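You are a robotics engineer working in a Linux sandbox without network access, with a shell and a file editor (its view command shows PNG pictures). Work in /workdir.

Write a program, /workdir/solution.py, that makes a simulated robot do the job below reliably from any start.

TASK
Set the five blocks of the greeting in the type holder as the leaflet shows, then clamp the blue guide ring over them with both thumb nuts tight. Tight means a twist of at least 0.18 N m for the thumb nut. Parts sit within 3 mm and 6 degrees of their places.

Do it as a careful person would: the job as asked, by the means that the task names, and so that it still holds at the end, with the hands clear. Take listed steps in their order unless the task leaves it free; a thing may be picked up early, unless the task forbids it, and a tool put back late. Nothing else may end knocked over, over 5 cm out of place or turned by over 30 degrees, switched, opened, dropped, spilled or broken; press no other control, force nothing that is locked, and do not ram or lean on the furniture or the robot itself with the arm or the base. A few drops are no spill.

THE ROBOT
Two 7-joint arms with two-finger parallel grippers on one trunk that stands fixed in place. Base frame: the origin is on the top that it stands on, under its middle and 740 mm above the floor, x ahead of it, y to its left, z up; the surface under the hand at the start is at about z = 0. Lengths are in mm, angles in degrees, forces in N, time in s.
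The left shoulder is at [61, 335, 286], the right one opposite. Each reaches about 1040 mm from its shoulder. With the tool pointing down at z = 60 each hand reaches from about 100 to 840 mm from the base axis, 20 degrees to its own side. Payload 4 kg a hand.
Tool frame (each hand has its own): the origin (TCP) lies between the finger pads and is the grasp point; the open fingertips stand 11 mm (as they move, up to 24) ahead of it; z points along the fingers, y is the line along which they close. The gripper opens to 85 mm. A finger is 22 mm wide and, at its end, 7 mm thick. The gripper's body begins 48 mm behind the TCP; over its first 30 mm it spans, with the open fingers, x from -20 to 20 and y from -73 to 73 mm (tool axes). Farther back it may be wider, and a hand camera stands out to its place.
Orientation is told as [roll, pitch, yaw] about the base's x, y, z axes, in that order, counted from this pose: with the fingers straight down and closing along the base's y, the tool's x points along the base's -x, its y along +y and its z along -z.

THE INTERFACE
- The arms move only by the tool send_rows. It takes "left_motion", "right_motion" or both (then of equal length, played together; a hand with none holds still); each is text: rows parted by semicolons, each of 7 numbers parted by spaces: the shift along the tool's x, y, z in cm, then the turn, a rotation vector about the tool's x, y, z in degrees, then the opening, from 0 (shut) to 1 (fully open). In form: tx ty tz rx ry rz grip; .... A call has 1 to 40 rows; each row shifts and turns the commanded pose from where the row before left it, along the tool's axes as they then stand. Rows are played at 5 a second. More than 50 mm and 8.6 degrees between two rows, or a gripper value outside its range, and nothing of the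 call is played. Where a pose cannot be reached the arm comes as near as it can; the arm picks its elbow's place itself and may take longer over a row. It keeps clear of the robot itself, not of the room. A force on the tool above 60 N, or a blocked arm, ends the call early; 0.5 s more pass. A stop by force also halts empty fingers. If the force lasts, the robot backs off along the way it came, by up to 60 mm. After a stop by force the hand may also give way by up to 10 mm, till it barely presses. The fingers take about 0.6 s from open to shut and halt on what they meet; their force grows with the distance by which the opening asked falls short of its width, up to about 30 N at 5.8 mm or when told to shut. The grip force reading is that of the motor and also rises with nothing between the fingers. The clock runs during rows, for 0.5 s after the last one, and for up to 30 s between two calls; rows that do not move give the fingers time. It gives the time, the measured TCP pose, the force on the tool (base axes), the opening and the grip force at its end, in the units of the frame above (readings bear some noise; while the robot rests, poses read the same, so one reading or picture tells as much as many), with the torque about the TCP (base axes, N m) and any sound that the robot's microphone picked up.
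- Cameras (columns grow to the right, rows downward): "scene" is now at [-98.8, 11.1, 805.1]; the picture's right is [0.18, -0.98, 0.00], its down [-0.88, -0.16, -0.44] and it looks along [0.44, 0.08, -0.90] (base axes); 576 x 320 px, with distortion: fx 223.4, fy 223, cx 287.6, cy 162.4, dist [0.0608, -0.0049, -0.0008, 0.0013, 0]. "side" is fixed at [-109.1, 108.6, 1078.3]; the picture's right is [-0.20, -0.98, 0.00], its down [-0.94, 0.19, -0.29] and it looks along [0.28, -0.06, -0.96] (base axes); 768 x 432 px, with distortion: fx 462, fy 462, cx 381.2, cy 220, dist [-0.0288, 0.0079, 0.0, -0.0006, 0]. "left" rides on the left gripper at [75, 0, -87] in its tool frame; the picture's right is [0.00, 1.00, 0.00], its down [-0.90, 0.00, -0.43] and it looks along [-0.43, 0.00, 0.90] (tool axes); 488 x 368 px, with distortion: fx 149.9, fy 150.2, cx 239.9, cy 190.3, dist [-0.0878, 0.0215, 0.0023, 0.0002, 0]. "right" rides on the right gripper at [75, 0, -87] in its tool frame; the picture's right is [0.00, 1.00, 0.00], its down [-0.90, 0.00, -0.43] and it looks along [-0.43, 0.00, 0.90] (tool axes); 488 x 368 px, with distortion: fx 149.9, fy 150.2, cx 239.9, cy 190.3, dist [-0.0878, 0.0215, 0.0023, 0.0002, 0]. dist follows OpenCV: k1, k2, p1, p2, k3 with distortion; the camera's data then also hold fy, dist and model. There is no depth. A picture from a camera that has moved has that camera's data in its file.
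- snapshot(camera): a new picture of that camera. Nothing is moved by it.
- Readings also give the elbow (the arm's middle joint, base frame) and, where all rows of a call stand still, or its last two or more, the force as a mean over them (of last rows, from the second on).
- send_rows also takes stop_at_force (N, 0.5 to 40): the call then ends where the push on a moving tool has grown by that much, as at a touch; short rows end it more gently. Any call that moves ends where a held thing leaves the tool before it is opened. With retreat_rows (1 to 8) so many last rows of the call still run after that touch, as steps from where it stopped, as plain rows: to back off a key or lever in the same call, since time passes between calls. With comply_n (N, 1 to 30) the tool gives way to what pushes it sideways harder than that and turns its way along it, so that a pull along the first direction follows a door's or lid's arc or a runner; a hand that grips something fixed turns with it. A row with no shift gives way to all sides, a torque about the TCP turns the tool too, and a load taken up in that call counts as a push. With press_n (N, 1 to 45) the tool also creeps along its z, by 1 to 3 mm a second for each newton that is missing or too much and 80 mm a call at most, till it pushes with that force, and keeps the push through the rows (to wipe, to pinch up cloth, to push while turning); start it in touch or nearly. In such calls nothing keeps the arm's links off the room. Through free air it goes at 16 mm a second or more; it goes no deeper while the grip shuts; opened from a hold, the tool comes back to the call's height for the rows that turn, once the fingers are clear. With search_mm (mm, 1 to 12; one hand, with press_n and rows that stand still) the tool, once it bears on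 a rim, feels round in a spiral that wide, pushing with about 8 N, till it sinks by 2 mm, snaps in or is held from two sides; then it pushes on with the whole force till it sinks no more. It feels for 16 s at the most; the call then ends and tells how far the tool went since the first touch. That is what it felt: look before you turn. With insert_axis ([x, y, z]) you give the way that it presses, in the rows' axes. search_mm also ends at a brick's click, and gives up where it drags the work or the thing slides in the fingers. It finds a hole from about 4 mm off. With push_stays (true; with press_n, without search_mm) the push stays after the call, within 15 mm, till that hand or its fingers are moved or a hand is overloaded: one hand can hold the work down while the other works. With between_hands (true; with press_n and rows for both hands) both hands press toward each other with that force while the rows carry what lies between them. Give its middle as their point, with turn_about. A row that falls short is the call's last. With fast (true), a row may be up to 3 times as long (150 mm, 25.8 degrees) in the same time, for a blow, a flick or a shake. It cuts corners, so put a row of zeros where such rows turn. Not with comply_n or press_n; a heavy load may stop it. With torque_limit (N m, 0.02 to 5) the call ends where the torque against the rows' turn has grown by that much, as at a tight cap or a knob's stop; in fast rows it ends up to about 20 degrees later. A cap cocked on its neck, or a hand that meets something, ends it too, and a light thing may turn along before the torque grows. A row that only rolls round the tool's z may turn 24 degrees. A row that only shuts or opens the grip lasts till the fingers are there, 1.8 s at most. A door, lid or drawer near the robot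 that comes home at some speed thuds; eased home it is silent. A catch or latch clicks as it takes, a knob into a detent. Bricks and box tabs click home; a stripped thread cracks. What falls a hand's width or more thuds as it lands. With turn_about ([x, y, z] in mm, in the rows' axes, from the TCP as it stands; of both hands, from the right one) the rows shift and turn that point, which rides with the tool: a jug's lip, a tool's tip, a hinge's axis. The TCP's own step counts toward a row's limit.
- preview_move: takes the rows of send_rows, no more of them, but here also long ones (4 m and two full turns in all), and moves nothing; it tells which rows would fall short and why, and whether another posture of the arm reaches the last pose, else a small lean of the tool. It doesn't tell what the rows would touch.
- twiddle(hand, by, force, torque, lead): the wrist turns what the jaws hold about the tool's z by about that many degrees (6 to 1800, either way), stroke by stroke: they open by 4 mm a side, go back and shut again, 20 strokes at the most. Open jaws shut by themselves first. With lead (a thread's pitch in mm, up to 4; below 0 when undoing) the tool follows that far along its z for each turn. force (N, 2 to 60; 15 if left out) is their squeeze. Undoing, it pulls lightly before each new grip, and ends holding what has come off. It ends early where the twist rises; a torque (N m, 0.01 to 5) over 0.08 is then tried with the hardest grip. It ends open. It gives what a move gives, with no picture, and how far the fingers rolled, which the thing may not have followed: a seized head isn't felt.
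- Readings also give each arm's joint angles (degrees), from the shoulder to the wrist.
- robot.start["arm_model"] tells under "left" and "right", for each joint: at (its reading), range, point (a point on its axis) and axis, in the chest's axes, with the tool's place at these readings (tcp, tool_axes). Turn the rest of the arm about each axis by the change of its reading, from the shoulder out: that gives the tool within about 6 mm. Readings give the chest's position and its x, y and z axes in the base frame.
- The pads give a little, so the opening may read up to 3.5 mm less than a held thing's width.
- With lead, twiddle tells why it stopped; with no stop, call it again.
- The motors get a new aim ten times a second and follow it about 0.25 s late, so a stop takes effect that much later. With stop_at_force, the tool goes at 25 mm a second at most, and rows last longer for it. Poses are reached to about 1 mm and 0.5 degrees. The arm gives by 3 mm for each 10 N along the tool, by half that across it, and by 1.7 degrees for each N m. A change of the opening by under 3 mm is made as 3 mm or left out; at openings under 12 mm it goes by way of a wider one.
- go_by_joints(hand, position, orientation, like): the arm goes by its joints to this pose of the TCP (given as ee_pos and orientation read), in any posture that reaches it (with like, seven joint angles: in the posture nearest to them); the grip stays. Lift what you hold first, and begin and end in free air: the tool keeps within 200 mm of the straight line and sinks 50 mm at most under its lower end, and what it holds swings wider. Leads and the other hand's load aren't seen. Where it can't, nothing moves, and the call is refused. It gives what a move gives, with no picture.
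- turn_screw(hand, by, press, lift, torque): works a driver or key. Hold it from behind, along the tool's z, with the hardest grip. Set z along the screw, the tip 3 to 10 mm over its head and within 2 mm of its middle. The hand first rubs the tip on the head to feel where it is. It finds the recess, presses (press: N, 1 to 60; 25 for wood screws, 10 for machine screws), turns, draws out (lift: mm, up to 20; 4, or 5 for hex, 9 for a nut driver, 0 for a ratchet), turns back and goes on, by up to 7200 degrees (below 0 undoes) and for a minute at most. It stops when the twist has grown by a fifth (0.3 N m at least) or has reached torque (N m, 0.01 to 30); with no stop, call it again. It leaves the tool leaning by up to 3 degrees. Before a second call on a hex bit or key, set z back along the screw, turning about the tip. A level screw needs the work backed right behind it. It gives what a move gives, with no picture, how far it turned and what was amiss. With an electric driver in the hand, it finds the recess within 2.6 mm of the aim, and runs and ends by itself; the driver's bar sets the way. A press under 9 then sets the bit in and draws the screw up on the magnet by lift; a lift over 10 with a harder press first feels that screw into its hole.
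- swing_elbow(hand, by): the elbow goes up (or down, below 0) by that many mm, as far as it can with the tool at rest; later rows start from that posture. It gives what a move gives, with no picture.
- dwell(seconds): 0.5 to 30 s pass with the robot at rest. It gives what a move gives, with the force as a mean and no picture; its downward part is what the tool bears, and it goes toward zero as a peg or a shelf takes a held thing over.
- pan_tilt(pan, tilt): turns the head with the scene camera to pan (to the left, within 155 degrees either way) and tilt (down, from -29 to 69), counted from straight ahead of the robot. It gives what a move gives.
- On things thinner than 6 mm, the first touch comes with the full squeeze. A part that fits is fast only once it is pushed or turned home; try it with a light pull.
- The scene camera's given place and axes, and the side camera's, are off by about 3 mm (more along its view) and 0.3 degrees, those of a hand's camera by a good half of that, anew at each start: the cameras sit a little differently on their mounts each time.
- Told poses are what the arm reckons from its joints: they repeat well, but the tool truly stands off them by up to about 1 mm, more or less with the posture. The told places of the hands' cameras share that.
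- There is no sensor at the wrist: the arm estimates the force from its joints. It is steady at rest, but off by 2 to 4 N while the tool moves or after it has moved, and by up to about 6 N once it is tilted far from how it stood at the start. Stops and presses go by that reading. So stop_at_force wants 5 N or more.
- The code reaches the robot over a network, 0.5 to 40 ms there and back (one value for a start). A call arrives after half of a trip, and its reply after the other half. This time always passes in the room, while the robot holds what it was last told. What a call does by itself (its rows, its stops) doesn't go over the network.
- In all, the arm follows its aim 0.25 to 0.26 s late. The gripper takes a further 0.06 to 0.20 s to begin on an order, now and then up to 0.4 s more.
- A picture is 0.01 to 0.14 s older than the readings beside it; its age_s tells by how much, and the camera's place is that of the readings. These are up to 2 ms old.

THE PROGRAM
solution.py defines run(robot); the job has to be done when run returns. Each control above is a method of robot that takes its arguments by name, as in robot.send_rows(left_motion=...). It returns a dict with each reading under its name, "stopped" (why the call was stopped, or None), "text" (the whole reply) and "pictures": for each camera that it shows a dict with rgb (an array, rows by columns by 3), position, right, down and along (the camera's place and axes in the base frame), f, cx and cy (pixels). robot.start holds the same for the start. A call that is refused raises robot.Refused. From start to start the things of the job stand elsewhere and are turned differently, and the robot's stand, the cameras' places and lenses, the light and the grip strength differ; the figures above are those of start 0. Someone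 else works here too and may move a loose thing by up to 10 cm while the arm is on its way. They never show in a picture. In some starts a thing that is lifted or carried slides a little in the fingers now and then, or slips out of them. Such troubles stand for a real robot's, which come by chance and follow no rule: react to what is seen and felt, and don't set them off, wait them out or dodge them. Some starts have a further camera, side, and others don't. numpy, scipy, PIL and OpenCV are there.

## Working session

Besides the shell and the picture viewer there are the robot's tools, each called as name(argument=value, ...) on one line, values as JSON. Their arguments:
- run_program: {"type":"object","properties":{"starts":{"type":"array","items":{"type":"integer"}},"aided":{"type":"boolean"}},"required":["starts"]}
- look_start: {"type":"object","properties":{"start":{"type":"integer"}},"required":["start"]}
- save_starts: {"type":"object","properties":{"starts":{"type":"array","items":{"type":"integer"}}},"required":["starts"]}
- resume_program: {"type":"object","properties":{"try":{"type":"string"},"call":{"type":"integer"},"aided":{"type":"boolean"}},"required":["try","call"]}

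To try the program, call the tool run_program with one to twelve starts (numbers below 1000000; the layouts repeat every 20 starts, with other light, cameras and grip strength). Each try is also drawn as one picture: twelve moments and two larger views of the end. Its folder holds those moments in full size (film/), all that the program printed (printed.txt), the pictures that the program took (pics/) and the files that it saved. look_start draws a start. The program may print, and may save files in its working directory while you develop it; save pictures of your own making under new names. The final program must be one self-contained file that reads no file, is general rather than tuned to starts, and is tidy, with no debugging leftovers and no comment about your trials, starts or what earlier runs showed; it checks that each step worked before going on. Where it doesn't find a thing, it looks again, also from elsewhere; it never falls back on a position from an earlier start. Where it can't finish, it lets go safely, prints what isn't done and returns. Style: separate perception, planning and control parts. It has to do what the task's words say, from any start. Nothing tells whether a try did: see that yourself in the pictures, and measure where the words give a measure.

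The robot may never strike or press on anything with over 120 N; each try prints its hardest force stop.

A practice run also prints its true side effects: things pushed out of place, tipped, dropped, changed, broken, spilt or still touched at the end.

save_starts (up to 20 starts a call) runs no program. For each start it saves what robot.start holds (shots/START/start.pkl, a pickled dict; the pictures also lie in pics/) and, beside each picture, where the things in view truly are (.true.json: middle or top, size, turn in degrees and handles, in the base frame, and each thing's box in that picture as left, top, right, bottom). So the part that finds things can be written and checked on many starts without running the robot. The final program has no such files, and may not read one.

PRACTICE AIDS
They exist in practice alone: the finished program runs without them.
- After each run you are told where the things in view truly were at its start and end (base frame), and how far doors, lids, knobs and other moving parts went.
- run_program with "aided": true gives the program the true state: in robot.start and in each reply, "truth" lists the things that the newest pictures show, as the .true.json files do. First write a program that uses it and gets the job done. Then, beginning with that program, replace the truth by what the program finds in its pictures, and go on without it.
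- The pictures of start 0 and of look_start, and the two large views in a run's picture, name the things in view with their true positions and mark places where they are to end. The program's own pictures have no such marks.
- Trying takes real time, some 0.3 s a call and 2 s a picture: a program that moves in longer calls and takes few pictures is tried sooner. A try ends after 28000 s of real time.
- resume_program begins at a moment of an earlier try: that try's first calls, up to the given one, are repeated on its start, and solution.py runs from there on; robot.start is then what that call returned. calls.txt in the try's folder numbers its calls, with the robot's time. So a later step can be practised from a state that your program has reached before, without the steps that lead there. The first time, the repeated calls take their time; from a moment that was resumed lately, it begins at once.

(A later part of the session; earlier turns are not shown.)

```bash
cd /workdir && cat src/d_scene.py src/d_stray.py
```

```text
# ======================================================================================
# Perception: finding things on the table
# ======================================================================================

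LEAFLET_WIDTH, LEAFLET_HEIGHT, LEAFLET_LEAN, LEAFLET_DEPTH = 420.0, 265.0, 0.5, 193.0
MAP_LOW, MAP_HIGH = np.array([-120.0, -800.0]), np.array([950.0, 850.0])


def table_map(step):
    """Points of a grid over the table, by x and y."""
    xs, ys = (np.arange(low, high, step) for low, high in zip(MAP_LOW, MAP_HIGH))
    return np.stack([*np.meshgrid(xs, ys, indexing="ij"), np.zeros((len(xs), len(ys)))], -1)


def box_kernel(boxes, yaw, step):
    """A filter over the table map that takes the mean over turned boxes (x from, x to, y from, y to)."""
    reach = int(max(np.hypot(max(-b[0], b[1]), max(-b[2], b[3])) for b in boxes) / step) + 1
    grid = np.stack([*np.meshgrid(*[np.arange(-reach, reach + 1) * step] * 2, indexing="ij")], -1)
    x, y = np.moveaxis(grid @ turn(UP * yaw)[:2, :2], -1, 0)
    inside = sum((x >= b[0]) & (x <= b[1]) & (y >= b[2]) & (y <= b[3]) for b in boxes)
    return (inside / inside.sum()).astype(np.float32)


def best_places(score_at, yaws, grid, count):
    """The highest peaks of a score over the table map and a list of turns."""
    scores = np.array([score_at(yaw) for yaw in yaws])
    best, which = scores.max(0), scores.argmax(0)
    peaks = np.argwhere(best == ndimage.maximum_filter(best, 7))
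    peaks = sorted(map(tuple, peaks), key=lambda at: -best[at])[:count]
    return [(Pose.level(grid[at], yaws[which[at]]), float(best[at])) for at in peaks]


def leaflet_points(xs, heights):
    """Points on the leaflet's face. Its origin is the middle of its foot, and its y points to the wall."""
    return np.array([(x, z * LEAFLET_LEAN, z) for x in xs for z in heights])


def leaflet_score(views, pose):
    """High where the table is seen all round the leaflet's face but never through it, and the face is printed paper."""
    half = LEAFLET_WIDTH / 2
    along = np.linspace(6 - half, half - 6, 22)
    face = np.vstack([leaflet_points(along, (7, 14, 60, 110, 160, 240)), leaflet_points(along[[0, -1]], range(20, 160, 12))])
    foot = np.array([(x, -y, 0) for x in along for y in (5, 12)])
    beside = leaflet_points((-half - 6, -half - 16, half + 6, half + 16), (5, 20, 35, 50, 65, 80))

    def table_at(points):
        return np.max([view.mask_at("table", pose(points)) for view in views], 0).mean()

    def printed(view):
        paper, ink = (view.mask_at(name, pose(face)).mean() for name in ("paper", "print"))
        return min(paper / 0.3, ink / 0.1, 1.0)

    return table_at(foot) + 0.5 * table_at(beside) - 3 * table_at(face) + 0.7 * max(map(printed, views))


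def find_leaflet(views):
    """The leaflet's pose, or None."""
    step, half = 8.0, LEAFLET_WIDTH / 2
    grid = table_map(step)
    table = np.max([view.mask_at("table", grid) for view in views], 0)
    ahead = (grid[..., 0] > 200) & (np.linalg.norm(grid, axis=-1) < 850)

    def score_at(yaw):
        front, back, ends = (cv2.filter2D(table, -1, box_kernel(boxes, yaw, step)) for boxes in (
            [(-half, half, -24, 0)], [(-half, half, 0, 50)], [(-half - 40, -half, 0, 30), (half, half + 40, 0, 30)]))
        return (front + 0.4 * ends - 2 * back) * ahead * (grid @ heading(yaw + 90) > 0)

    found = []
    for pose, _ in best_places(score_at, np.arange(-170.0, -8.0, 3.0), grid, 8):
        score = leaflet_score(views, pose)
        for size in (16, 8, 8, 4, 4, 2, 2):
            for move in (*np.eye(3), *-np.eye(3)):
                tried = pose @ Pose.level((2 * size * move[0], size * move[1], 0), size * move[2] / 4)
                new = leaflet_score(views, tried)
                if new > score:
                    pose, score = tried, new
        found.append((score, pose))
    score, pose = max(found, key=lambda f: f[0])
    return pose if score > 1.45 else None


def guess_holder(view):
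    """Rough poses of dark plates of the holder's size with table round them, the likeliest first."""
    step, (a, b) = 6.0, np.array(PLATE) / 2
    grid = table_map(step) + UP * PLATE_TOP * 0.7
    table, grey = view.mask_at("table", grid), view.mask_at("dark", grid)

    def score_at(yaw):
        inside = cv2.filter2D(grey - table, -1, box_kernel([(-a, a, -b, b)], yaw, step))
        rim = [(-a, a, b, b + 18), (-a, a, -b - 18, -b), (a, a + 18, -b, b), (-a - 18, -a, -b, b)]
        return inside + cv2.filter2D(table - grey, -1, box_kernel(rim, yaw, step))

    return [(pose.shifted(-UP * pose.p[2]), score) for pose, score in best_places(score_at, np.arange(0.0, 180.0, 6.0), grid, 2) if score > 1.0]


@dataclass
class Island:
    """A patch of one colour in a picture."""
    pixels: np.ndarray
    places: np.ndarray      # of its pixels, on a level plane
    area: float             # mm^2
    shore: float            # share of the pixels round it that show the table
    whole: bool             # neither cut by the picture's border nor by the gripper

    @property
    def centre(self):
        return self.places.mean(0)

    @property
    def radius(self):
        return float(np.linalg.norm(self.places - self.centre, axis=1).max())


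def islands(view, colour, z, known=()):
    """The patches of a colour, apart from what lies within the hulls of the known point sets."""
    labels, _ = ndimage.label(view.masks[colour] * (1 - (view.shadow(known) | view.blind)), np.ones((3, 3)))
    found = []
    for number, (rows, columns) in enumerate(ndimage.find_objects(labels), 1):
        window = tuple(slice(max(s.start - 5, 0), s.stop + 5) for s in (rows, columns))
        own = labels[window] == number
        if not 3 <= own.sum() <= 20000:
            continue
        corner = np.array([window[1].start, window[0].start])
        pixels = np.argwhere(own)[:, ::-1] + corner
        if view.rays(pixels)[:, 2].max() > -0.35:
            continue
        places = view.on_level(pixels, z)
        steps = view.on_level(pixels.mean(0) + np.array([[0, 0], [1, 0], [0, 1]]), z)
        area = len(pixels) * abs(np.cross(steps[1] - steps[0], steps[2] - steps[0])[2])
        distance = ndimage.distance_transform_edt(~ndimage.binary_fill_holes(own))
        shore = view.masks["table"][window][(distance > 2) & (distance <= 4)]
        found.append(Island(pixels, places, area, float(shore.mean()) if shore.size else 0.0, bool(view.sees(places, 0.0).all())))
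    return found


def guess_ring(view, z):
    """Rough poses of blue patches of the ring's size."""
    poses = []
    for island in islands(view, "blue", z):
        if island.area > 2200 and 55 < island.radius < 110 and island.shore > 0.2:
            spread = island.places[:, :2] - island.centre[:2]
            poses.append(Pose.level(island.centre, bearing(np.linalg.svd(spread, full_matrices=False)[2][0])))
    return poses


def small_things(view, known=()):
    """Patches of wood or brass that are of a block's or a nut's size and stand on the table."""
    return [island for island in islands(view, "warm", 12.0, known)
            if 70 < island.area < 4500 and island.radius < 70 and island.shore > 0.3]


# ======================================================================================
# Perception: a thing that has fallen and may lie anyhow, from pictures taken all round it
# ======================================================================================

STRAY_RANGE = 90.0          # how far from the point that the pictures aim at it is looked for
QUARTER_TURNS = [(0, 0, 0), (180, 0, 0), (90, 0, 0), (0, 90, 0)]


def box_skin(half, step):
    rows = []
    for axis, sign in FACES:
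        points = list(itertools.product(*([sign * h] if i == axis else spaced(h, step) for i, h in enumerate(half))))
        normal = np.eye(3)[axis] * sign * 4 * np.prod(half) / half[axis] / len(points)
        rows += [np.r_[point, normal] for point in points]
    return np.array(rows)


def turned_skin(profile, step):
    """The profile is a list of (radius, height) that has the outside on its left."""
    rows = []
    for a, b in itertools.pairwise(np.array(profile)):
        shares = spaced(0.5, step / np.linalg.norm(b - a)) + 0.5
        for radius, z in a + np.outer(shares, b - a):
            angles = spaced(180.0, np.degrees(step / radius))
            out, up = (b - a)[::-1] * [-1, 1] * 2 * np.pi * radius / len(shares) / len(angles)
            rows += [np.r_[radius * heading(angle) + z * UP, out * heading(angle) + up * UP] for angle in angles]
    return np.array(rows)


@lru_cache(maxsize=None)
def skin(kind):
    """Points spread over a thing, and their outward normals, each as long as the area that it stands for."""
    if kind == "ring":
        tab = box_skin(np.array([TAB_END - RING_OUTER, TAB_WIDTH, RING_THICK]) / 2, 5.0)
        rows = [tab + [s * (TAB_END + RING_OUTER) / 2, 0, -RING_THICK / 2, 0, 0, 0] for s in (1, -1)]
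        profile = [(RING_INNER, -RING_THICK), (RING_INNER, 0), (RING_OUTER, 0), (RING_OUTER, -RING_THICK), (RING_INNER, -RING_THICK)]
        rows = np.vstack(rows + [turned_skin(profile, 5.0)])
    elif kind == "nut":
        top, shoulder = NUT_HEIGHT / 2, NUT_HEIGHT / 2 - NUT_HEAD
        rows = turned_skin([(NUT_BORE, top), (NUT_RADIUS, top), (NUT_RADIUS, shoulder), (NUT_NECK, shoulder), (NUT_NECK, -top), (NUT_BORE, -top)], 2.6)
    else:
        rows = box_skin(half_size(kind), 2.5 + BLOCK_LENGTH[kind] / 60)
    return rows[:, :3], rows[:, 3:]


def colour_of(kind):
    return "blue" if kind == "ring" else "warm"


def thing_hulls(thing, growth=1.0):
    """Point sets whose hulls cover a wooden, brass or blue thing."""
    if thing.kind == "rest":
        return [thing.pose(centre + CORNER_SIGNS * (half + 25 * (growth - 1))) for centre, half in REST_BARS]
    return [thing.pose(points * growth) for points in hulls(thing.kind)]


class Relief:
    """The height of the known things round a point. They are made a little slimmer, so that a stray may lean on them."""

    def __init__(self, centre, things):
        self.step, line, levels = 1.5, spaced(2 * STRAY_RANGE, 1.5), np.arange(1.0, 70.0)
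        self.corner = centre[:2] + line[0]
        grid = np.stack(np.meshgrid(line, line, indexing="ij"), -1) + centre[:2]
        self.heights = np.zeros(grid.shape[:2])
        for solid in (solid for thing in things for solid in thing_solids(thing)):
            near = np.linalg.norm(grid - solid.pose.p[:2], axis=-1) < np.linalg.norm(solid.half) + solid.rounding
            columns = np.pad(grid[near], ((0, 0), (0, 1)))[:, None] + np.outer(levels, UP)
            self.heights[near] = np.maximum(self.heights[near], ((solid.distance(columns) < -0.9) * (levels + 1)).max(1))

    def gap(self, points):
        """How high points are above it."""
        cells = np.clip(np.round((points[..., :2] - self.corner) / self.step).astype(int), 0, len(self.heights) - 1)
        return points[..., 2] - self.heights[cells[..., 0], cells[..., 1]]


class Witness:
    """What one picture says of a stray: 1 where its colour shows and no known thing explains that, -1 where it doesn't show."""

    def __init__(self, view, kind, things, relief):
        self.view, colour = view, colour_of(kind)
        rays = view.rays(np.moveaxis(np.indices(view.blind.shape)[::-1], 0, -1))
        slopes = rays / np.minimum(rays[..., 2:], -1e-3)
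        floor = np.zeros(view.blind.shape)
        for z in np.arange(1.0, 48.0, 2.0):
            floor[relief.gap(view.camera.p + slopes * (z - view.camera.p[2])) < 0] = z
        alike = [points for t in things if t.kind != "holder" and colour_of(t.kind) == colour for points in thing_hulls(t, 1.06)]
        on_wood = np.where(view.masks["brass"], 0.6, -0.3) if kind == "nut" else 0.0
        says = np.where(view.masks[colour], np.where(view.shadow(alike), on_wood, 1.0), -1.0)
        says *= view.sees(view.camera.p + slopes * (15.0 - view.camera.p[2]))
        self.maps = np.dstack([cv2.GaussianBlur(says, (0, 0), 1.0), floor, inkiness(view.rgb)]).astype(np.float32)

    def at(self, points):
        """For rows of points: what it says of them, whether no known thing hides them, and their inkiness."""
        pixels = self.view.project(points).astype(np.float32)
        says, floor, ink = np.moveaxis(cv2.remap(self.maps, pixels, None, cv2.INTER_LINEAR), -1, 0)
        open_to_it = points[..., 2] > floor - 2.0
        return says * open_to_it, open_to_it, ink


class StraySearch:
    """Finds the pose in which a thing covers most of its unexplained colour and least of any other, while it rests on something."""

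    def __init__(self, views, kind, centre, things):
        self.kind, self.centre = kind, centre
        self.relief = Relief(centre, things)
        self.witnesses = [Witness(view, kind, things, self.relief) for view in views]
        self.points, self.normals = skin(kind)
        self.section = np.linalg.norm(self.normals, axis=1).sum() / 4
        self.random = np.random.default_rng(0)

    def placed(self, p, R):
        return p[:, None] + self.points @ R.transpose(0, 2, 1)

    def areas(self, p, R):
        """For each pose, witness and point of the skin: the area that it shows, times what the witness says."""
        points, areas = self.placed(p, R), []
        for witness in self.witnesses:
            sight = np.einsum("ni,nij->nj", witness.view.camera.p - p, R)
            facing = np.maximum(sight / np.linalg.norm(sight, axis=1, keepdims=True) @ self.normals.T, 0)
            areas.append(facing * witness.at(points)[0] / len(self.witnesses))
        return np.stack(areas, 1)

    def rate(self, p, R):
        gap = self.relief.gap(self.placed(p, R)).min(1)
        return self.areas(p, R).sum((1, 2)) / self.section - 0.05 * np.maximum(np.abs(gap - 0.5) - 1.0, 0)

    def rested(self, p, R):
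        return p - np.outer(self.relief.gap(self.placed(p, R)).min(1), UP)

    def seeds(self):
        """Points that show the unexplained colour from all sides."""
        points = self.centre * [1, 1, 0] + self.random.uniform((-STRAY_RANGE, -STRAY_RANGE, 0), (STRAY_RANGE, STRAY_RANGE, 55), (300, 300, 3))
        says = np.array([witness.at(points)[0] for witness in self.witnesses])
        return points[(says.mean(0) > 0.3) & (says.min(0) > -0.4) & (self.relief.gap(points) > 0)]

    def climb(self, seeds, R, may_tilt):
        """Let many poses improve by ever smaller random steps, and keep ever fewer of them. Gives the best score and pose."""
        inner = self.random.choice(self.points, len(R)) * (1.0 if self.kind == "ring" else self.random.random((len(R), 1)))
        p = self.rested(self.random.choice(seeds, len(R)) - np.einsum("nij,nj->ni", R, inner), R)
        scores = self.rate(p, R)
        ways = np.r_[1, 1, 1, np.array([may_tilt, may_tilt, 1]) * 70 / np.linalg.norm(self.points, axis=1).max()]
        for size, count in ((6, 120), (4, 60), (3, 30), (2, 16), (1.4, 10), (0.9, 6), (0.5, 3)):
            keep = np.argsort(-scores)[:count]
            p, R, scores = p[keep], R[keep], scores[keep]
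            for _ in range(5):
                parents = np.tile(np.arange(count), max(5, 120 // count))
                steps = self.random.normal(size=(len(parents), 6)) * ways * size * (self.random.random((len(parents), 6)) < 0.6)
                new_R = np.vstack([R, Rotation.from_rotvec(steps[:, 3:], degrees=True).as_matrix() @ R[parents]])
                new_p = np.vstack([p, p[parents] + steps[:, :3]])
                new_scores = np.r_[scores, self.rate(new_p[count:], new_R[count:])]
                best = new_scores.reshape(-1, count).argmax(0) * count + np.arange(count)
                p, R, scores = new_p[best], new_R[best], new_scores[best]
        best = scores.argmax()
        return scores[best], Pose(p[best], R[best])

    def run(self, count=2500):
        """The area that the stray explains and its pose, or None. A pose flat on a face is preferred."""
        seeds = self.seeds()
        if len(seeds) < 12:
            return None
        yaws = Rotation.from_rotvec(np.outer(self.random.uniform(0, 360, count), UP), degrees=True)
        faces = Rotation.from_rotvec(self.random.choice(QUARTER_TURNS[:1] if self.kind == "ring" else QUARTER_TURNS, count), degrees=True)
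        tilts = Rotation.from_rotvec(self.random.normal(size=(count, 3)) * (14 if self.kind == "ring" else 40), degrees=True)
        flat_score, flat = self.climb(seeds, (yaws * faces).as_matrix(), False)
        score, pose = self.climb(seeds, (tilts * yaws * faces).as_matrix(), True)
        note("stray", self.kind, len(seeds), "flat %.3f" % flat_score, ps(flat), "free %.3f" % score, ps(pose))  #dbg
        if flat_score > score - 0.025:
            score, pose = flat_score, Pose(self.rested(flat.p[None], flat.R[None])[0], flat.R)
        areas = self.areas(pose.p[None], pose.R[None])
        note("stray purity %.2f" % (areas.sum() / np.abs(areas).sum()))  #dbg
        if score < 0.15 or areas.sum() < 0.72 * np.abs(areas).sum():
            return None
        return score * self.section, self.print_up(pose) if self.kind in BLOCK_LENGTH else pose

    def print_up(self, pose):
        """Of the poses in which a block takes up the same room, the one that has the print where ink shows, or else out of sight."""
        half = half_size(self.kind)
        middle = np.array([[(x, y, half[2]) for x in spaced(4.0, 1.0) for y in spaced(3.0, 1.0)]])

        def ink_shown(option):
            total = 0.0
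            for witness in self.witnesses:
                sight = witness.view.camera.p - option(UP * half[2])
                says, open_to_it, ink = witness.at(option(middle))
                weight = max(option.R[:, 2] @ sight / np.linalg.norm(sight) - 0.2, 0.0)
                total += weight * np.mean(open_to_it * (says > -0.2) * (np.minimum(ink, 0.2) - 0.045))
            note("ink", ps(option), round(total, 3))  #dbg
            return total

        turns = [(0, 0, 0), (0, 180, 0)] + ([(0, 90, 0), (0, -90, 0)] if half[0] == half[2] else [])
        return max((pose @ Pose(R=turn(vector)) for vector in turns), key=ink_shown)
```

```bash
cd /workdir && cat src/e_world.py src/f_plan.py
```

```text
# ======================================================================================
# Perception: what is known to be where
# ======================================================================================

CLOSE_RANGE = 235.0         # from farther than this a small thing is noted but not told apart
GOOD_MISFIT = 0.15
STANDING = np.array([30.0, 30.0, 0.02, 0.01, 0.01, 30.0])
NUT_STANDING = np.array([30.0, 30.0, 0.02, 0.01, 0.01, 0.01])
RING_FREEDOM = np.array([30.0, 30.0, 10.0, 3.0, 3.0, 30.0])
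HALF_TURN = Pose.level((0, 0, 0), 180.0)


@dataclass(eq=False)
class Thing:
    kind: str               # a block's name, "nut", "ring", "rest", "holder" or "unknown"
    pose: Pose
    view: View = None       # the close view that the pose was last measured in
    radius: float = 0.0     # of an unknown thing
    sureness: float = 0.0   # that a block's print is read the right way up; of other things, that they are there
    placed: bool = False
    visits: int = 0


def fit_standing(view, kind, pose, mixed=(False, True)):
    return fit_part(view, kind, pose, NUT_STANDING if kind == "nut" else STANDING, mixed)


def reading_sureness(view, name, pose, misfit):
    """How much better a block fits this way round than the other; below zero if it fits worse."""
    return 2 * np.log(fit_standing(view, name, pose @ HALF_TURN, (True,))[1] / misfit)


def identify(view, island):
    """The upright block or nut that explains an island or a part of it, or None."""
    found = []
    centre = view.on_level(island.pixels.mean(0), BLOCK_HEIGHT)
    for likeness, name, pose in glyph_guesses(view, centre, island.radius)[:2]:
        if likeness > 0.65:
            found.append((name, *fit_standing(view, name, pose)))
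    brass = island.pixels[(view.masks["brass"][island.pixels[:, 1], island.pixels[:, 0]] > 0.5) | (island.radius < 20)]
    if len(brass) > 25:
        pose = Pose(view.on_level(brass.mean(0), NUT_HEIGHT - 3) - UP * (NUT_HEIGHT / 2 - 3))
        found.append(("nut", *fit_standing(view, "nut", pose, (False, False, True))))
    kind, pose, misfit = min(found, key=lambda f: f[2], default=(None, None, 1.0))
    note("identify", island.centre.round(), int(island.area), [(k, round(m, 3)) for k, _, m in found])  #dbg
    return (kind, pose, misfit) if misfit < GOOD_MISFIT else None


def is_close(view, point, extra=0.0):
    """Whether a hand's camera looks down on a point from near by."""
    sight = point - view.camera.p
    return view.tool is not None and np.linalg.norm(sight) < CLOSE_RANGE + extra and apart(point, view.camera.p) < extra - 1.15 * sight[2]


def on_floor(pose):
    return Pose.level(pose.p * [1, 1, 0], pose.yaw)


def is_gone(view, thing):
    """Whether the picture shows bare table in the place of a small thing."""
    if np.linalg.norm(thing.pose.p - view.camera.p) > (400 if view.tool else 1400):
        return False
    spread = 5.0 if thing.kind != "unknown" and view.tool else 14.0
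    points = thing.pose.p + np.array([(x, y, 0) for x in (-1, -0.5, 0, 0.5, 1) for y in (-1, -0.5, 0, 0.5, 1)]) * spread
    return view.mask_at("table", points).min() > 0.5


class World:
    """The things on the table, kept up to date by every picture that it is shown."""

    def __init__(self, leaflet):
        self.leaflet = leaflet
        self.things = []
        self.table = np.zeros(table_map(20.0).shape[:2], bool)

    def all(self, kind, placed=False):
        return [t for t in self.things if t.kind == kind and t.placed == placed]

    def one(self, kind, placed=False):
        return next(iter(self.all(kind, placed)), None)

    @property
    def holder(self):
        return self.one("holder")

    def forget(self, things):
        self.things = [t for t in self.things if t not in things]

    def replace(self, thing):
        self.forget(self.all(thing.kind))
        self.things.append(thing)

    def on_table(self, points, margin):
        """Whether points lie well inside the hull of the table that has been seen, and not behind the leaflet's foot."""
        sides = ConvexHull(table_map(20.0)[self.table][:, :2]).equations
        along, behind, _ = np.moveaxis(self.leaflet.inverse()(points), -1, 0)
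        inside = (np.asarray(points)[..., :2] @ sides[:, :2].T + sides[:, 2]).max(-1) < -margin
        return inside & ((behind < 0) | (np.abs(along) > LEAFLET_WIDTH / 2 + 0.6 * behind))

    def observe_table(self, view):
        self.table |= ndimage.binary_opening(view.mask_at("table", table_map(20.0)) > 0.9, np.ones((3, 3)))

    def observe(self, view, held=None):
        self.observe_table(view)
        if view.tool is not None:
            self.observe_leaflet(view)
        self.observe_holder(view)
        if held != "ring" and not self.one("ring", placed=True):
            self.observe_ring(view)
        self.observe_small_things(view)

    def observe_leaflet(self, view):
        def foot(eye):
            edges = Edges.line((15 - LEAFLET_WIDTH / 2, 0, 0), (LEAFLET_WIDTH / 2 - 15, 0, 0), (0, -1, 0), PAPER, 5.0)
            return edges.only(np.linalg.norm(edges.points - eye, axis=1) < 300)

        if len(foot(self.leaflet.inverse()(view.camera.p)).points) > 30:
            fit = fit_edges([view], foot, self.leaflet, np.array([10.0, 10.0, 0.01, 0.01, 0.01, 1.0]))
            if fit.share > 0.7 and fit.count > 25:
                self.leaflet = fit.pose

    def fit_holder(self, view, pose):
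        shape = partial(holder_shape, ringed=bool(self.one("ring", placed=True)))
        fit = fit_edges([view], shape, on_floor(pose), ON_TABLE, (9, 5, 3, 1.5, 1.5))
        note("holder fit", ps(fit.pose), round(fit.share, 2), fit.count, round(fit.spread))  #dbg
        return fit

    def observe_holder(self, view):
        holder = self.holder
        if holder and is_close(view, holder.pose.p, 30.0) and view.sees(holder.pose(PLATE_POINTS)).sum() > 2:
            fit = self.fit_holder(view, holder.pose)
            if fit.is_sure:
                self.move_holder(fit.pose, view)
            if fit.share > 0.6:
                return
            holder.view, holder.sureness = None, 0.0
        elif holder and view.mask_at("table", holder.pose(PLATE_POINTS)).mean() > 0.45:
            holder.view, holder.sureness = None, 0.0
        elif holder and holder.view:
            return
        for guess, score in guess_holder(view):
            fit = self.fit_holder(view, guess) if is_close(view, guess.p, 30.0) else None
            sure = fit is not None and fit.is_sure
            if sure or score > max(1.33, holder.sureness if holder else 0.0):
                if holder is None:
                    self.things.append(Thing("holder", guess))
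                self.move_holder(fit.pose if sure else guess, view if sure else None, score)
                return

    def move_holder(self, pose, view, sureness=0.0):
        """The holder keeps the way round that it had, and what is in it goes along."""
        holder = self.holder
        if abs(wrap(pose.yaw - holder.pose.yaw)) > 90:
            pose = pose @ HALF_TURN
        for thing in self.things:
            if thing.placed:
                thing.pose = pose @ holder.pose.inverse() @ thing.pose
        holder.pose, holder.view, holder.sureness, holder.visits = pose, view, sureness, 0

    def observe_ring(self, view):
        ring = self.one("ring")
        shown = ring is not None and view.sees(ring.pose(RING_POINTS)).mean() > 0.6
        if shown and view.mask_at("table", ring.pose(RING_POINTS)).mean() > 0.5:
            self.forget([ring])
            ring, shown = None, False
        guesses = [guess for guess in guess_ring(view, REST_TOP + RING_THICK) if self.on_table(guess.p, 30.0)]
        for guess in ([ring.pose] if shown else []) + guesses:
            if is_close(view, guess.p, 30.0):
                fit = fit_edges([view], ring_shape, guess, RING_FREEDOM, (10, 6, 3, 1.5, 1.5))
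                note("ring fit", ps(fit.pose), round(fit.share, 2), fit.count, round(fit.spread))  #dbg
                if fit.is_sure:
                    self.move_ring(fit.pose, view)
                    return
        if guesses and (ring is None or shown and apart(ring.pose.p, guesses[0].p) > 25):
            self.move_ring(guesses[0], None)

    def move_ring(self, pose, view):
        self.replace(Thing("ring", pose, view))
        if REST_TOP < pose.p[2] < REST_TOP + 2 * RING_THICK and pose.tilt < 4:
            self.replace(Thing("rest", on_floor(pose)))

    def observe_small_things(self, view):
        self.forget([t for t in self.things if not t.placed and t.kind in SMALL + ("unknown",) and is_gone(view, t)])
        known = [t.pose(corners(t.kind) * 1.15) for t in self.things if t.kind in SMALL and (t.placed or self.track(view, t))]
        for rest in self.all("rest"):
            known += [rest.pose(centre + CORNER_SIGNS * (half + 4)) for centre, half in REST_BARS]
        for _ in range(3):
            count = len(known)
            for island in small_things(view, known):
                if not self.on_table(island.centre, 15.0) or not island.whole:
                    continue
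                found = identify(view, island) if is_close(view, island.centre) else None
                if found:
                    known.append(self.add_part(view, *found).pose(corners(found[0]) * 1.15))
                elif view.tool is None or is_close(view, island.centre, 70.0):
                    self.add_unknown(view, island)
            if len(known) == count:
                break

    def track(self, view, thing):
        """Measure a known part anew where it was. Tells whether it is still there."""
        if not (is_close(view, thing.pose.p) and view.sees(thing.pose(corners(thing.kind)), 0.0).all()):
            return False
        pose, misfit = fit_standing(view, thing.kind, thing.pose)
        step = thing.pose.step_to(pose)
        note("track", thing.kind, step[[0, 1, 5]].round(1), round(misfit, 3))  #dbg
        if misfit > GOOD_MISFIT or np.linalg.norm(step[:3]) > 5 or abs(step[5]) > 6:
            return False
        self.update_part(view, thing, pose, misfit)
        return True

    @staticmethod
    def update_part(view, thing, pose, misfit):
        thing.pose, thing.view = pose, view
        if thing.kind != "nut" and thing.sureness < 2:
            thing.sureness += reading_sureness(view, thing.kind, pose, misfit)
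            note("sureness", thing.kind, round(thing.sureness, 2))  #dbg
            if thing.sureness < 0:
                thing.pose, thing.sureness = pose @ HALF_TURN, -thing.sureness

    def add_part(self, view, kind, pose, misfit):
        thing = Thing(kind, pose)
        self.update_part(view, thing, pose, misfit)
        reach = {"unknown": 8 + half_size(kind)[0], **dict.fromkeys(SMALL, 13.0)}
        self.forget([t for t in self.things if not t.placed and apart(t.pose.p, pose.p) < reach.get(t.kind, 0.0)])
        self.forget(self.all(kind) if kind != "nut" else [])
        self.things.append(thing)
        return thing

    def add_unknown(self, view, island):
        ring = self.one("ring")
        if ring and apart(ring.pose.p, island.centre) < 62 and not is_close(view, island.centre):
            return
        parts = view.shadow([t.pose(corners(t.kind) * 1.3) for t in self.things if t.kind in SMALL])
        if parts[island.pixels[:, 1], island.pixels[:, 0]].mean() > 0.6:
            return
        thing = next((t for t in self.all("unknown") if apart(t.pose.p, island.centre) < 22), None)
        if thing is None:
            self.things.append(Thing("unknown", Pose(island.centre), radius=min(island.radius, 30.0), sureness=island.shore))
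            return
        if is_close(view, island.centre):
            thing.pose, thing.radius = Pose(island.centre), min(island.radius, 30.0)
        thing.sureness += island.shore


# ======================================================================================
# Planning: where a hand can be
# ======================================================================================

UPPER_ARM, FOREARM = 420.8, 314.3
WRIST_LIMIT = 152.0         # of the wrist's turn; beyond it the arm has to swing its elbow out
SAFE_HEIGHT = 54.0          # everything on the table is lower than this

TABLE = Solid(Pose((0, 0, -100)), (3000, 3000, 100), margin=1.0)
ROBOT_SOLIDS = [Solid.rod((0, 0, 0), (0, 0, 60), 47), Solid(Pose((0, 0, 80)), (42, 22, 25), margin=2.5),
                Solid.rod((-5, 0, 100), (-120, 0, 700), 22), Solid.rod((-130, 0, 700), (-130, 0, 950), 120),
                *(Solid.rod((*axis, 0), (*axis, SHOULDER_Z + 55), 52, 6.0) for axis in ARM_AXIS.values())]


def room_solids(leaflet):
    """The leaflet, the wall behind it, and the parts of the robot that stand still."""
    half, top = LEAFLET_WIDTH / 2 + 8, LEAFLET_HEIGHT * np.array([0, LEAFLET_LEAN, 1])
    slope = Pose(top / 2, turn((-np.degrees(np.arctan(LEAFLET_LEAN)), 0, 0)))
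    return ROBOT_SOLIDS + [
        Solid(leaflet @ slope @ Pose((0, 35, 0)), (half, 35, np.linalg.norm(top) / 2), margin=7.0),
        Solid(leaflet @ Pose((0, (top[1] + LEAFLET_DEPTH) / 2, top[2] / 2)), (half, (LEAFLET_DEPTH - top[1]) / 2, top[2] / 2), margin=10.0),
        Solid(leaflet @ Pose((0, LEAFLET_DEPTH + 1000, 0)), (3000, 1000, 3000), margin=15.0)]


def solids(world, but=(), margin=2.5):
    return [TABLE] + room_solids(world.leaflet) + [s for t in world.things if t not in but for s in thing_solids(t, margin)]


@lru_cache(maxsize=None)
def hand_balls(opening):
    """Balls (x, y, z, radius) in the tool's frame that fill the hand."""
    half, tip = opening / 2, finger_reach(opening)
    finger = [(x, half + 3.5, tip - back, 3.5) for x in (-7.5, 0, 7.5) for back in (3.5, 11, 19, 27, 35)]
    finger += [(x, half + out, tip - back, 3.5) for x in (-7, 0, 7) for out, back in ((9, 9), (9, 16), (10.5, 23), (13, 30))]
    for x in (-7, 7):
        finger += [(x, half + 18, tip - 48, 12), (x, 35 + 0.3 * opening, -52, 13), (x, 45 + 0.18 * opening, -72 - 0.15 * opening, 14)]
    finger += [(0, 15, -68, 22), (60, 25, -152, 30)]
    body = [(0, 0, z, 44) for z in (-110, -150, -190, -230, -270, -310)] + [(82, 0, -100, 21), (52, 0, -113, 14)]
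    return np.array(finger + [(x, -y, z, r) for x, y, z, r in finger] + body, float)


def outline_points(kind):
    """Points on the outside of a thing, in its own frame."""
    if kind == "ring":
        rim = [RING_OUTER * heading(a) for a in range(0, 360, 20)]
        tabs = [(s * x, y, 0) for s in (1, -1) for x in (52, 63, TAB_END) for y in (-TAB_WIDTH / 2, 0, TAB_WIDTH / 2)]
        return np.array(rim + tabs) - UP * RING_THICK
    if kind == "holder":
        return Edges.rectangle(*PLATE, 7.0, BRIGHT, 0.0, 8.0).points
    return np.vstack([corners(kind) * [x, 1, 1] for x in (1.0, 0.5, 0.0)])


def posture(side, poses):
    """For tool poses, with the elbow up: the wrists, the elbows, how far the arm stretches and how far the wrist bends."""
    along = np.array([pose.R[:, 2] for pose in poses])
    wrists = np.array([pose.p for pose in poses]) - WRIST_TO_TCP * along
    shoulder = np.r_[ARM_AXIS[side], SHOULDER_Z]
    way = wrists - shoulder
    stretch, radius = np.linalg.norm(way, axis=1), np.hypot(way[:, 0], way[:, 1]) + 1e-9
    lift = np.arctan2(way[:, 2], radius) + np.arccos(np.clip((UPPER_ARM ** 2 + stretch ** 2 - FOREARM ** 2) / (2 * UPPER_ARM * stretch), -1, 1))
    elbows = shoulder + UPPER_ARM * np.c_[way[:, :2] * (np.cos(lift) / radius)[:, None], np.sin(lift)]
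    bend = np.degrees(np.arccos(np.clip(((wrists - elbows) * along).sum(1) / FOREARM, -1, 1)))
    return wrists, elbows, stretch, bend


def in_reach(side, poses, spare=0.0):
    wrists, _, stretch, bend = posture(side, poses)
    outside = np.linalg.norm(wrists[:, :2] - ARM_AXIS[side], axis=1) > 150
    return bool(np.all((stretch > 246 + spare) & (stretch < 724 - spare) & (bend < 112) & outside))


def clearances(side, poses, opening, obstacles, load=None):
    """For each pose and solid, the room between the solid and the hand, the forearm and the points of a load."""
    balls = hand_balls(round(opening))
    if load is not None:
        balls = np.vstack([balls, np.c_[load, np.ones(len(load))]])
    wrists, elbows, _, _ = posture(side, poses)
    points = np.concatenate([[pose(balls[:, :3]) for pose in poses], np.stack([elbows, (elbows + wrists) / 2], 1)], 1)
    radii = np.r_[balls[:, 3], 58.0, 45.0]
    return np.array([(solid.distance(points) - radii).min(1) for solid in obstacles]).T


def polar(side, pose):
    """A tool pose as the wrist's radius and azimuth about the arm's foot, the tool's height, the wrist's turn and the lean.
    The turn is about the last joint's angle: zero with the camera on the side away from the foot."""
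    yaw, lean = pose.yaw_and_lean()
    way = (pose.p - WRIST_TO_TCP * pose.R[:, 2])[:2] - ARM_AXIS[side]
    return np.array([np.hypot(*way), bearing(way), pose.p[2], wrap(yaw + 180.0 - bearing(way)), lean[0], lean[1]])


def from_polar(side, radius, azimuth, z, wrist, *lean):
    pose = Pose.tool((*ARM_AXIS[side], z), wrist + azimuth - 180.0, (*lean, 0.0))
    return pose.shifted(radius * heading(azimuth) + WRIST_TO_TCP * pose.R[:, 2] * [1, 1, 0])


def strain(side, pose):
    """How awkward a pose is for the arm; infinite if it is out of reach."""
    wrist = abs(polar(side, pose)[3])
    if wrist > WRIST_LIMIT or not in_reach(side, [pose], 4.0):
        return np.inf
    stretch = posture(side, [pose])[2][0]
    return (wrist / WRIST_LIMIT) ** 4 + 0.2 * wrist / WRIST_LIMIT + max(0.0, 280 - stretch, stretch - 680) / 60


def can_lower(side, pose, opening, obstacles, height=45.0):
    """Whether the hand can come straight down into this pose."""
    poses = [pose.shifted(UP * height * share) for share in (0.0, 0.2, 0.5, 1.0)]
    return in_reach(side, poses) and clearances(side, poses, opening, obstacles).min() > 0


def lowest_point(pose, opening, load=None):
    balls = hand_balls(round(opening))
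    lowest = (pose(balls[:, :3])[:, 2] - balls[:, 3]).min()
    return lowest if load is None else min(lowest, pose(load)[:, 2].min())


def raised(pose, opening, height, load=None):
    """The pose, moved up or down till the lowest point of the hand and its load is at this height."""
    return pose.shifted(UP * (height - lowest_point(pose, opening, load)))


# ======================================================================================
# Planning: ways from pose to pose
# ======================================================================================

def leg_size(a, b):
    """The number of rows that a leg between two polar places takes at full speed."""
    d = b - a
    tilt = np.hypot(d[4], d[5])
    length = np.linalg.norm([d[0], d[2], np.radians(d[1]) * max(a[0], b[0])]) + np.radians(tilt) * WRIST_TO_TCP
    return max(length / 44.0, (abs(d[1] + d[3]) + tilt) / 8.0, abs(d[1]) / 6.0, abs(d[3]) / 9.0)


def eased(size):
    """Shares of a leg, one for each row, that begin and end slowly."""
    count = int(np.ceil(size)) + 3
    speeds = np.minimum(np.minimum(np.arange(1, count + 1), np.arange(count, 0, -1)) / 3.0, 1.0)
    return np.cumsum(speeds) / speeds.sum()


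def routes(side, start, wrist, goal, opening, obstacles, load=None):
    """Lists of poses that lead from start to goal clear of the obstacles, the shortest first."""
    a, b = polar(side, start), polar(side, goal)
    a[3] = wrist
    needed = np.minimum(clearances(side, [start, goal], opening, obstacles, load).min(0) - 1.0, 7.0)
    tried = []
    for lift in (0.0, 25.0, 60.0, 130.0, 250.0):
        level = min(a[2], b[2]) + lift
        first, last = (np.r_[end[:2], max(end[2], level), end[3:]] for end in (a, b))
        tried.append((lift, [a, first, last, b]))
        for radius, share in itertools.product((a[0], b[0], 290.0, 380.0, 480.0, 600.0), (0.0, 0.5, 1.0)):
            via = np.r_[radius, (first + share * (last - first))[1:3]]
            tried.append((lift, [a, first, np.r_[via, a[3:]], np.r_[via, b[3:]], last, b]))
            tried.append((lift, [a, first, np.r_[radius, first[1:]], np.r_[radius, last[1:]], last, b]))
    legs = [(lift, [(p, q) for p, q in zip(stops, stops[1:]) if np.abs(q - p).max() > 0.01]) for lift, stops in tried]
    seen = set()
    for _, way in sorted(legs, key=lambda w: w[0] / 8 + sum(leg_size(*leg) + 2 for leg in w[1])):
        key = np.round(way).tobytes()
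        if key in seen:
            continue
        seen.add(key)
        probes = [from_polar(side, *(p + s * (q - p))) for p, q in way for s in np.linspace(0, 1, int(3 * leg_size(p, q)) + 3)[1:]]
        if not probes:
            yield [goal]
        elif in_reach(side, probes, -6.0) and np.all(clearances(side, probes, opening, obstacles, load) > needed):
            yield [from_polar(side, *(p + s * (q - p))) for p, q in way for s in eased(leg_size(p, q) * (1.0 if load is None else 1.5))]


def parking_poses(side, start, wrist, world):
    """Poses high up and drawn in, the farthest from the work first."""
    obstacles, work = room_solids(world.leaflet), world.leaflet((0, -200, 0))
    options = []
    for azimuth, turned in itertools.product(np.arange(-100.0, 101.0, 5.0), np.arange(-120.0, 121.0, 30.0)):
        pose = from_polar(side, 300.0, azimuth, 520.0, turned, *(15.0 * heading(azimuth - 90))[:2])
        cost = -min(apart(pose.p, work), 620.0) + 0.5 * abs(azimuth - polar(side, start)[1]) + 0.1 * abs(turned - wrist)
        options.append((cost, pose))
    return (pose for _, pose in sorted(options, key=lambda o: o[0]) if clearances(side, [pose], FULL_OPENING, obstacles).min() > 45)


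def viewpoints(side, start, wrist, point, world, height=SAFE_HEIGHT, wanted=None):
    """Poses from which the hand's camera has a close, steep view of a point, the handiest first."""
    azimuth = bearing(point[:2] - ARM_AXIS[side])
    options = []
    for turned, back, lean, lift in itertools.product(np.arange(-135.0, 136.0, 22.5), (35.0, 70.0, 5.0, 110.0), (0, 15, -15, 30, -30), (0, 40, 90)):
        pose = Pose.tool(point, turned + azimuth - 180.0, lean * heading(azimuth + 90))
        pose = raised(pose @ Pose((-back, 0, -height)), FULL_OPENING, height + lift)
        slant = abs(back - 45) / 40 + abs(lean) / 12 + lift / 25
        fancy = abs(turned - wrist) / 120 if wanted is None else abs(turned - wanted) / 12
        options.append((slant + fancy + apart(pose.p, start.p) / 400 + (abs(turned) / WRIST_LIMIT) ** 4, pose))
    obstacles = solids(world)
    for _, pose in sorted(options, key=lambda o: o[0]):
        sight = np.linspace(pose(CAMERA_AT), point, 12)[:8]
        if strain(side, pose) < np.inf and clearances(side, [pose], FULL_OPENING, obstacles).min() > 6 \
                and all(solid.distance(sight).min() > 35 for solid in ROBOT_SOLIDS):
            yield pose
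```

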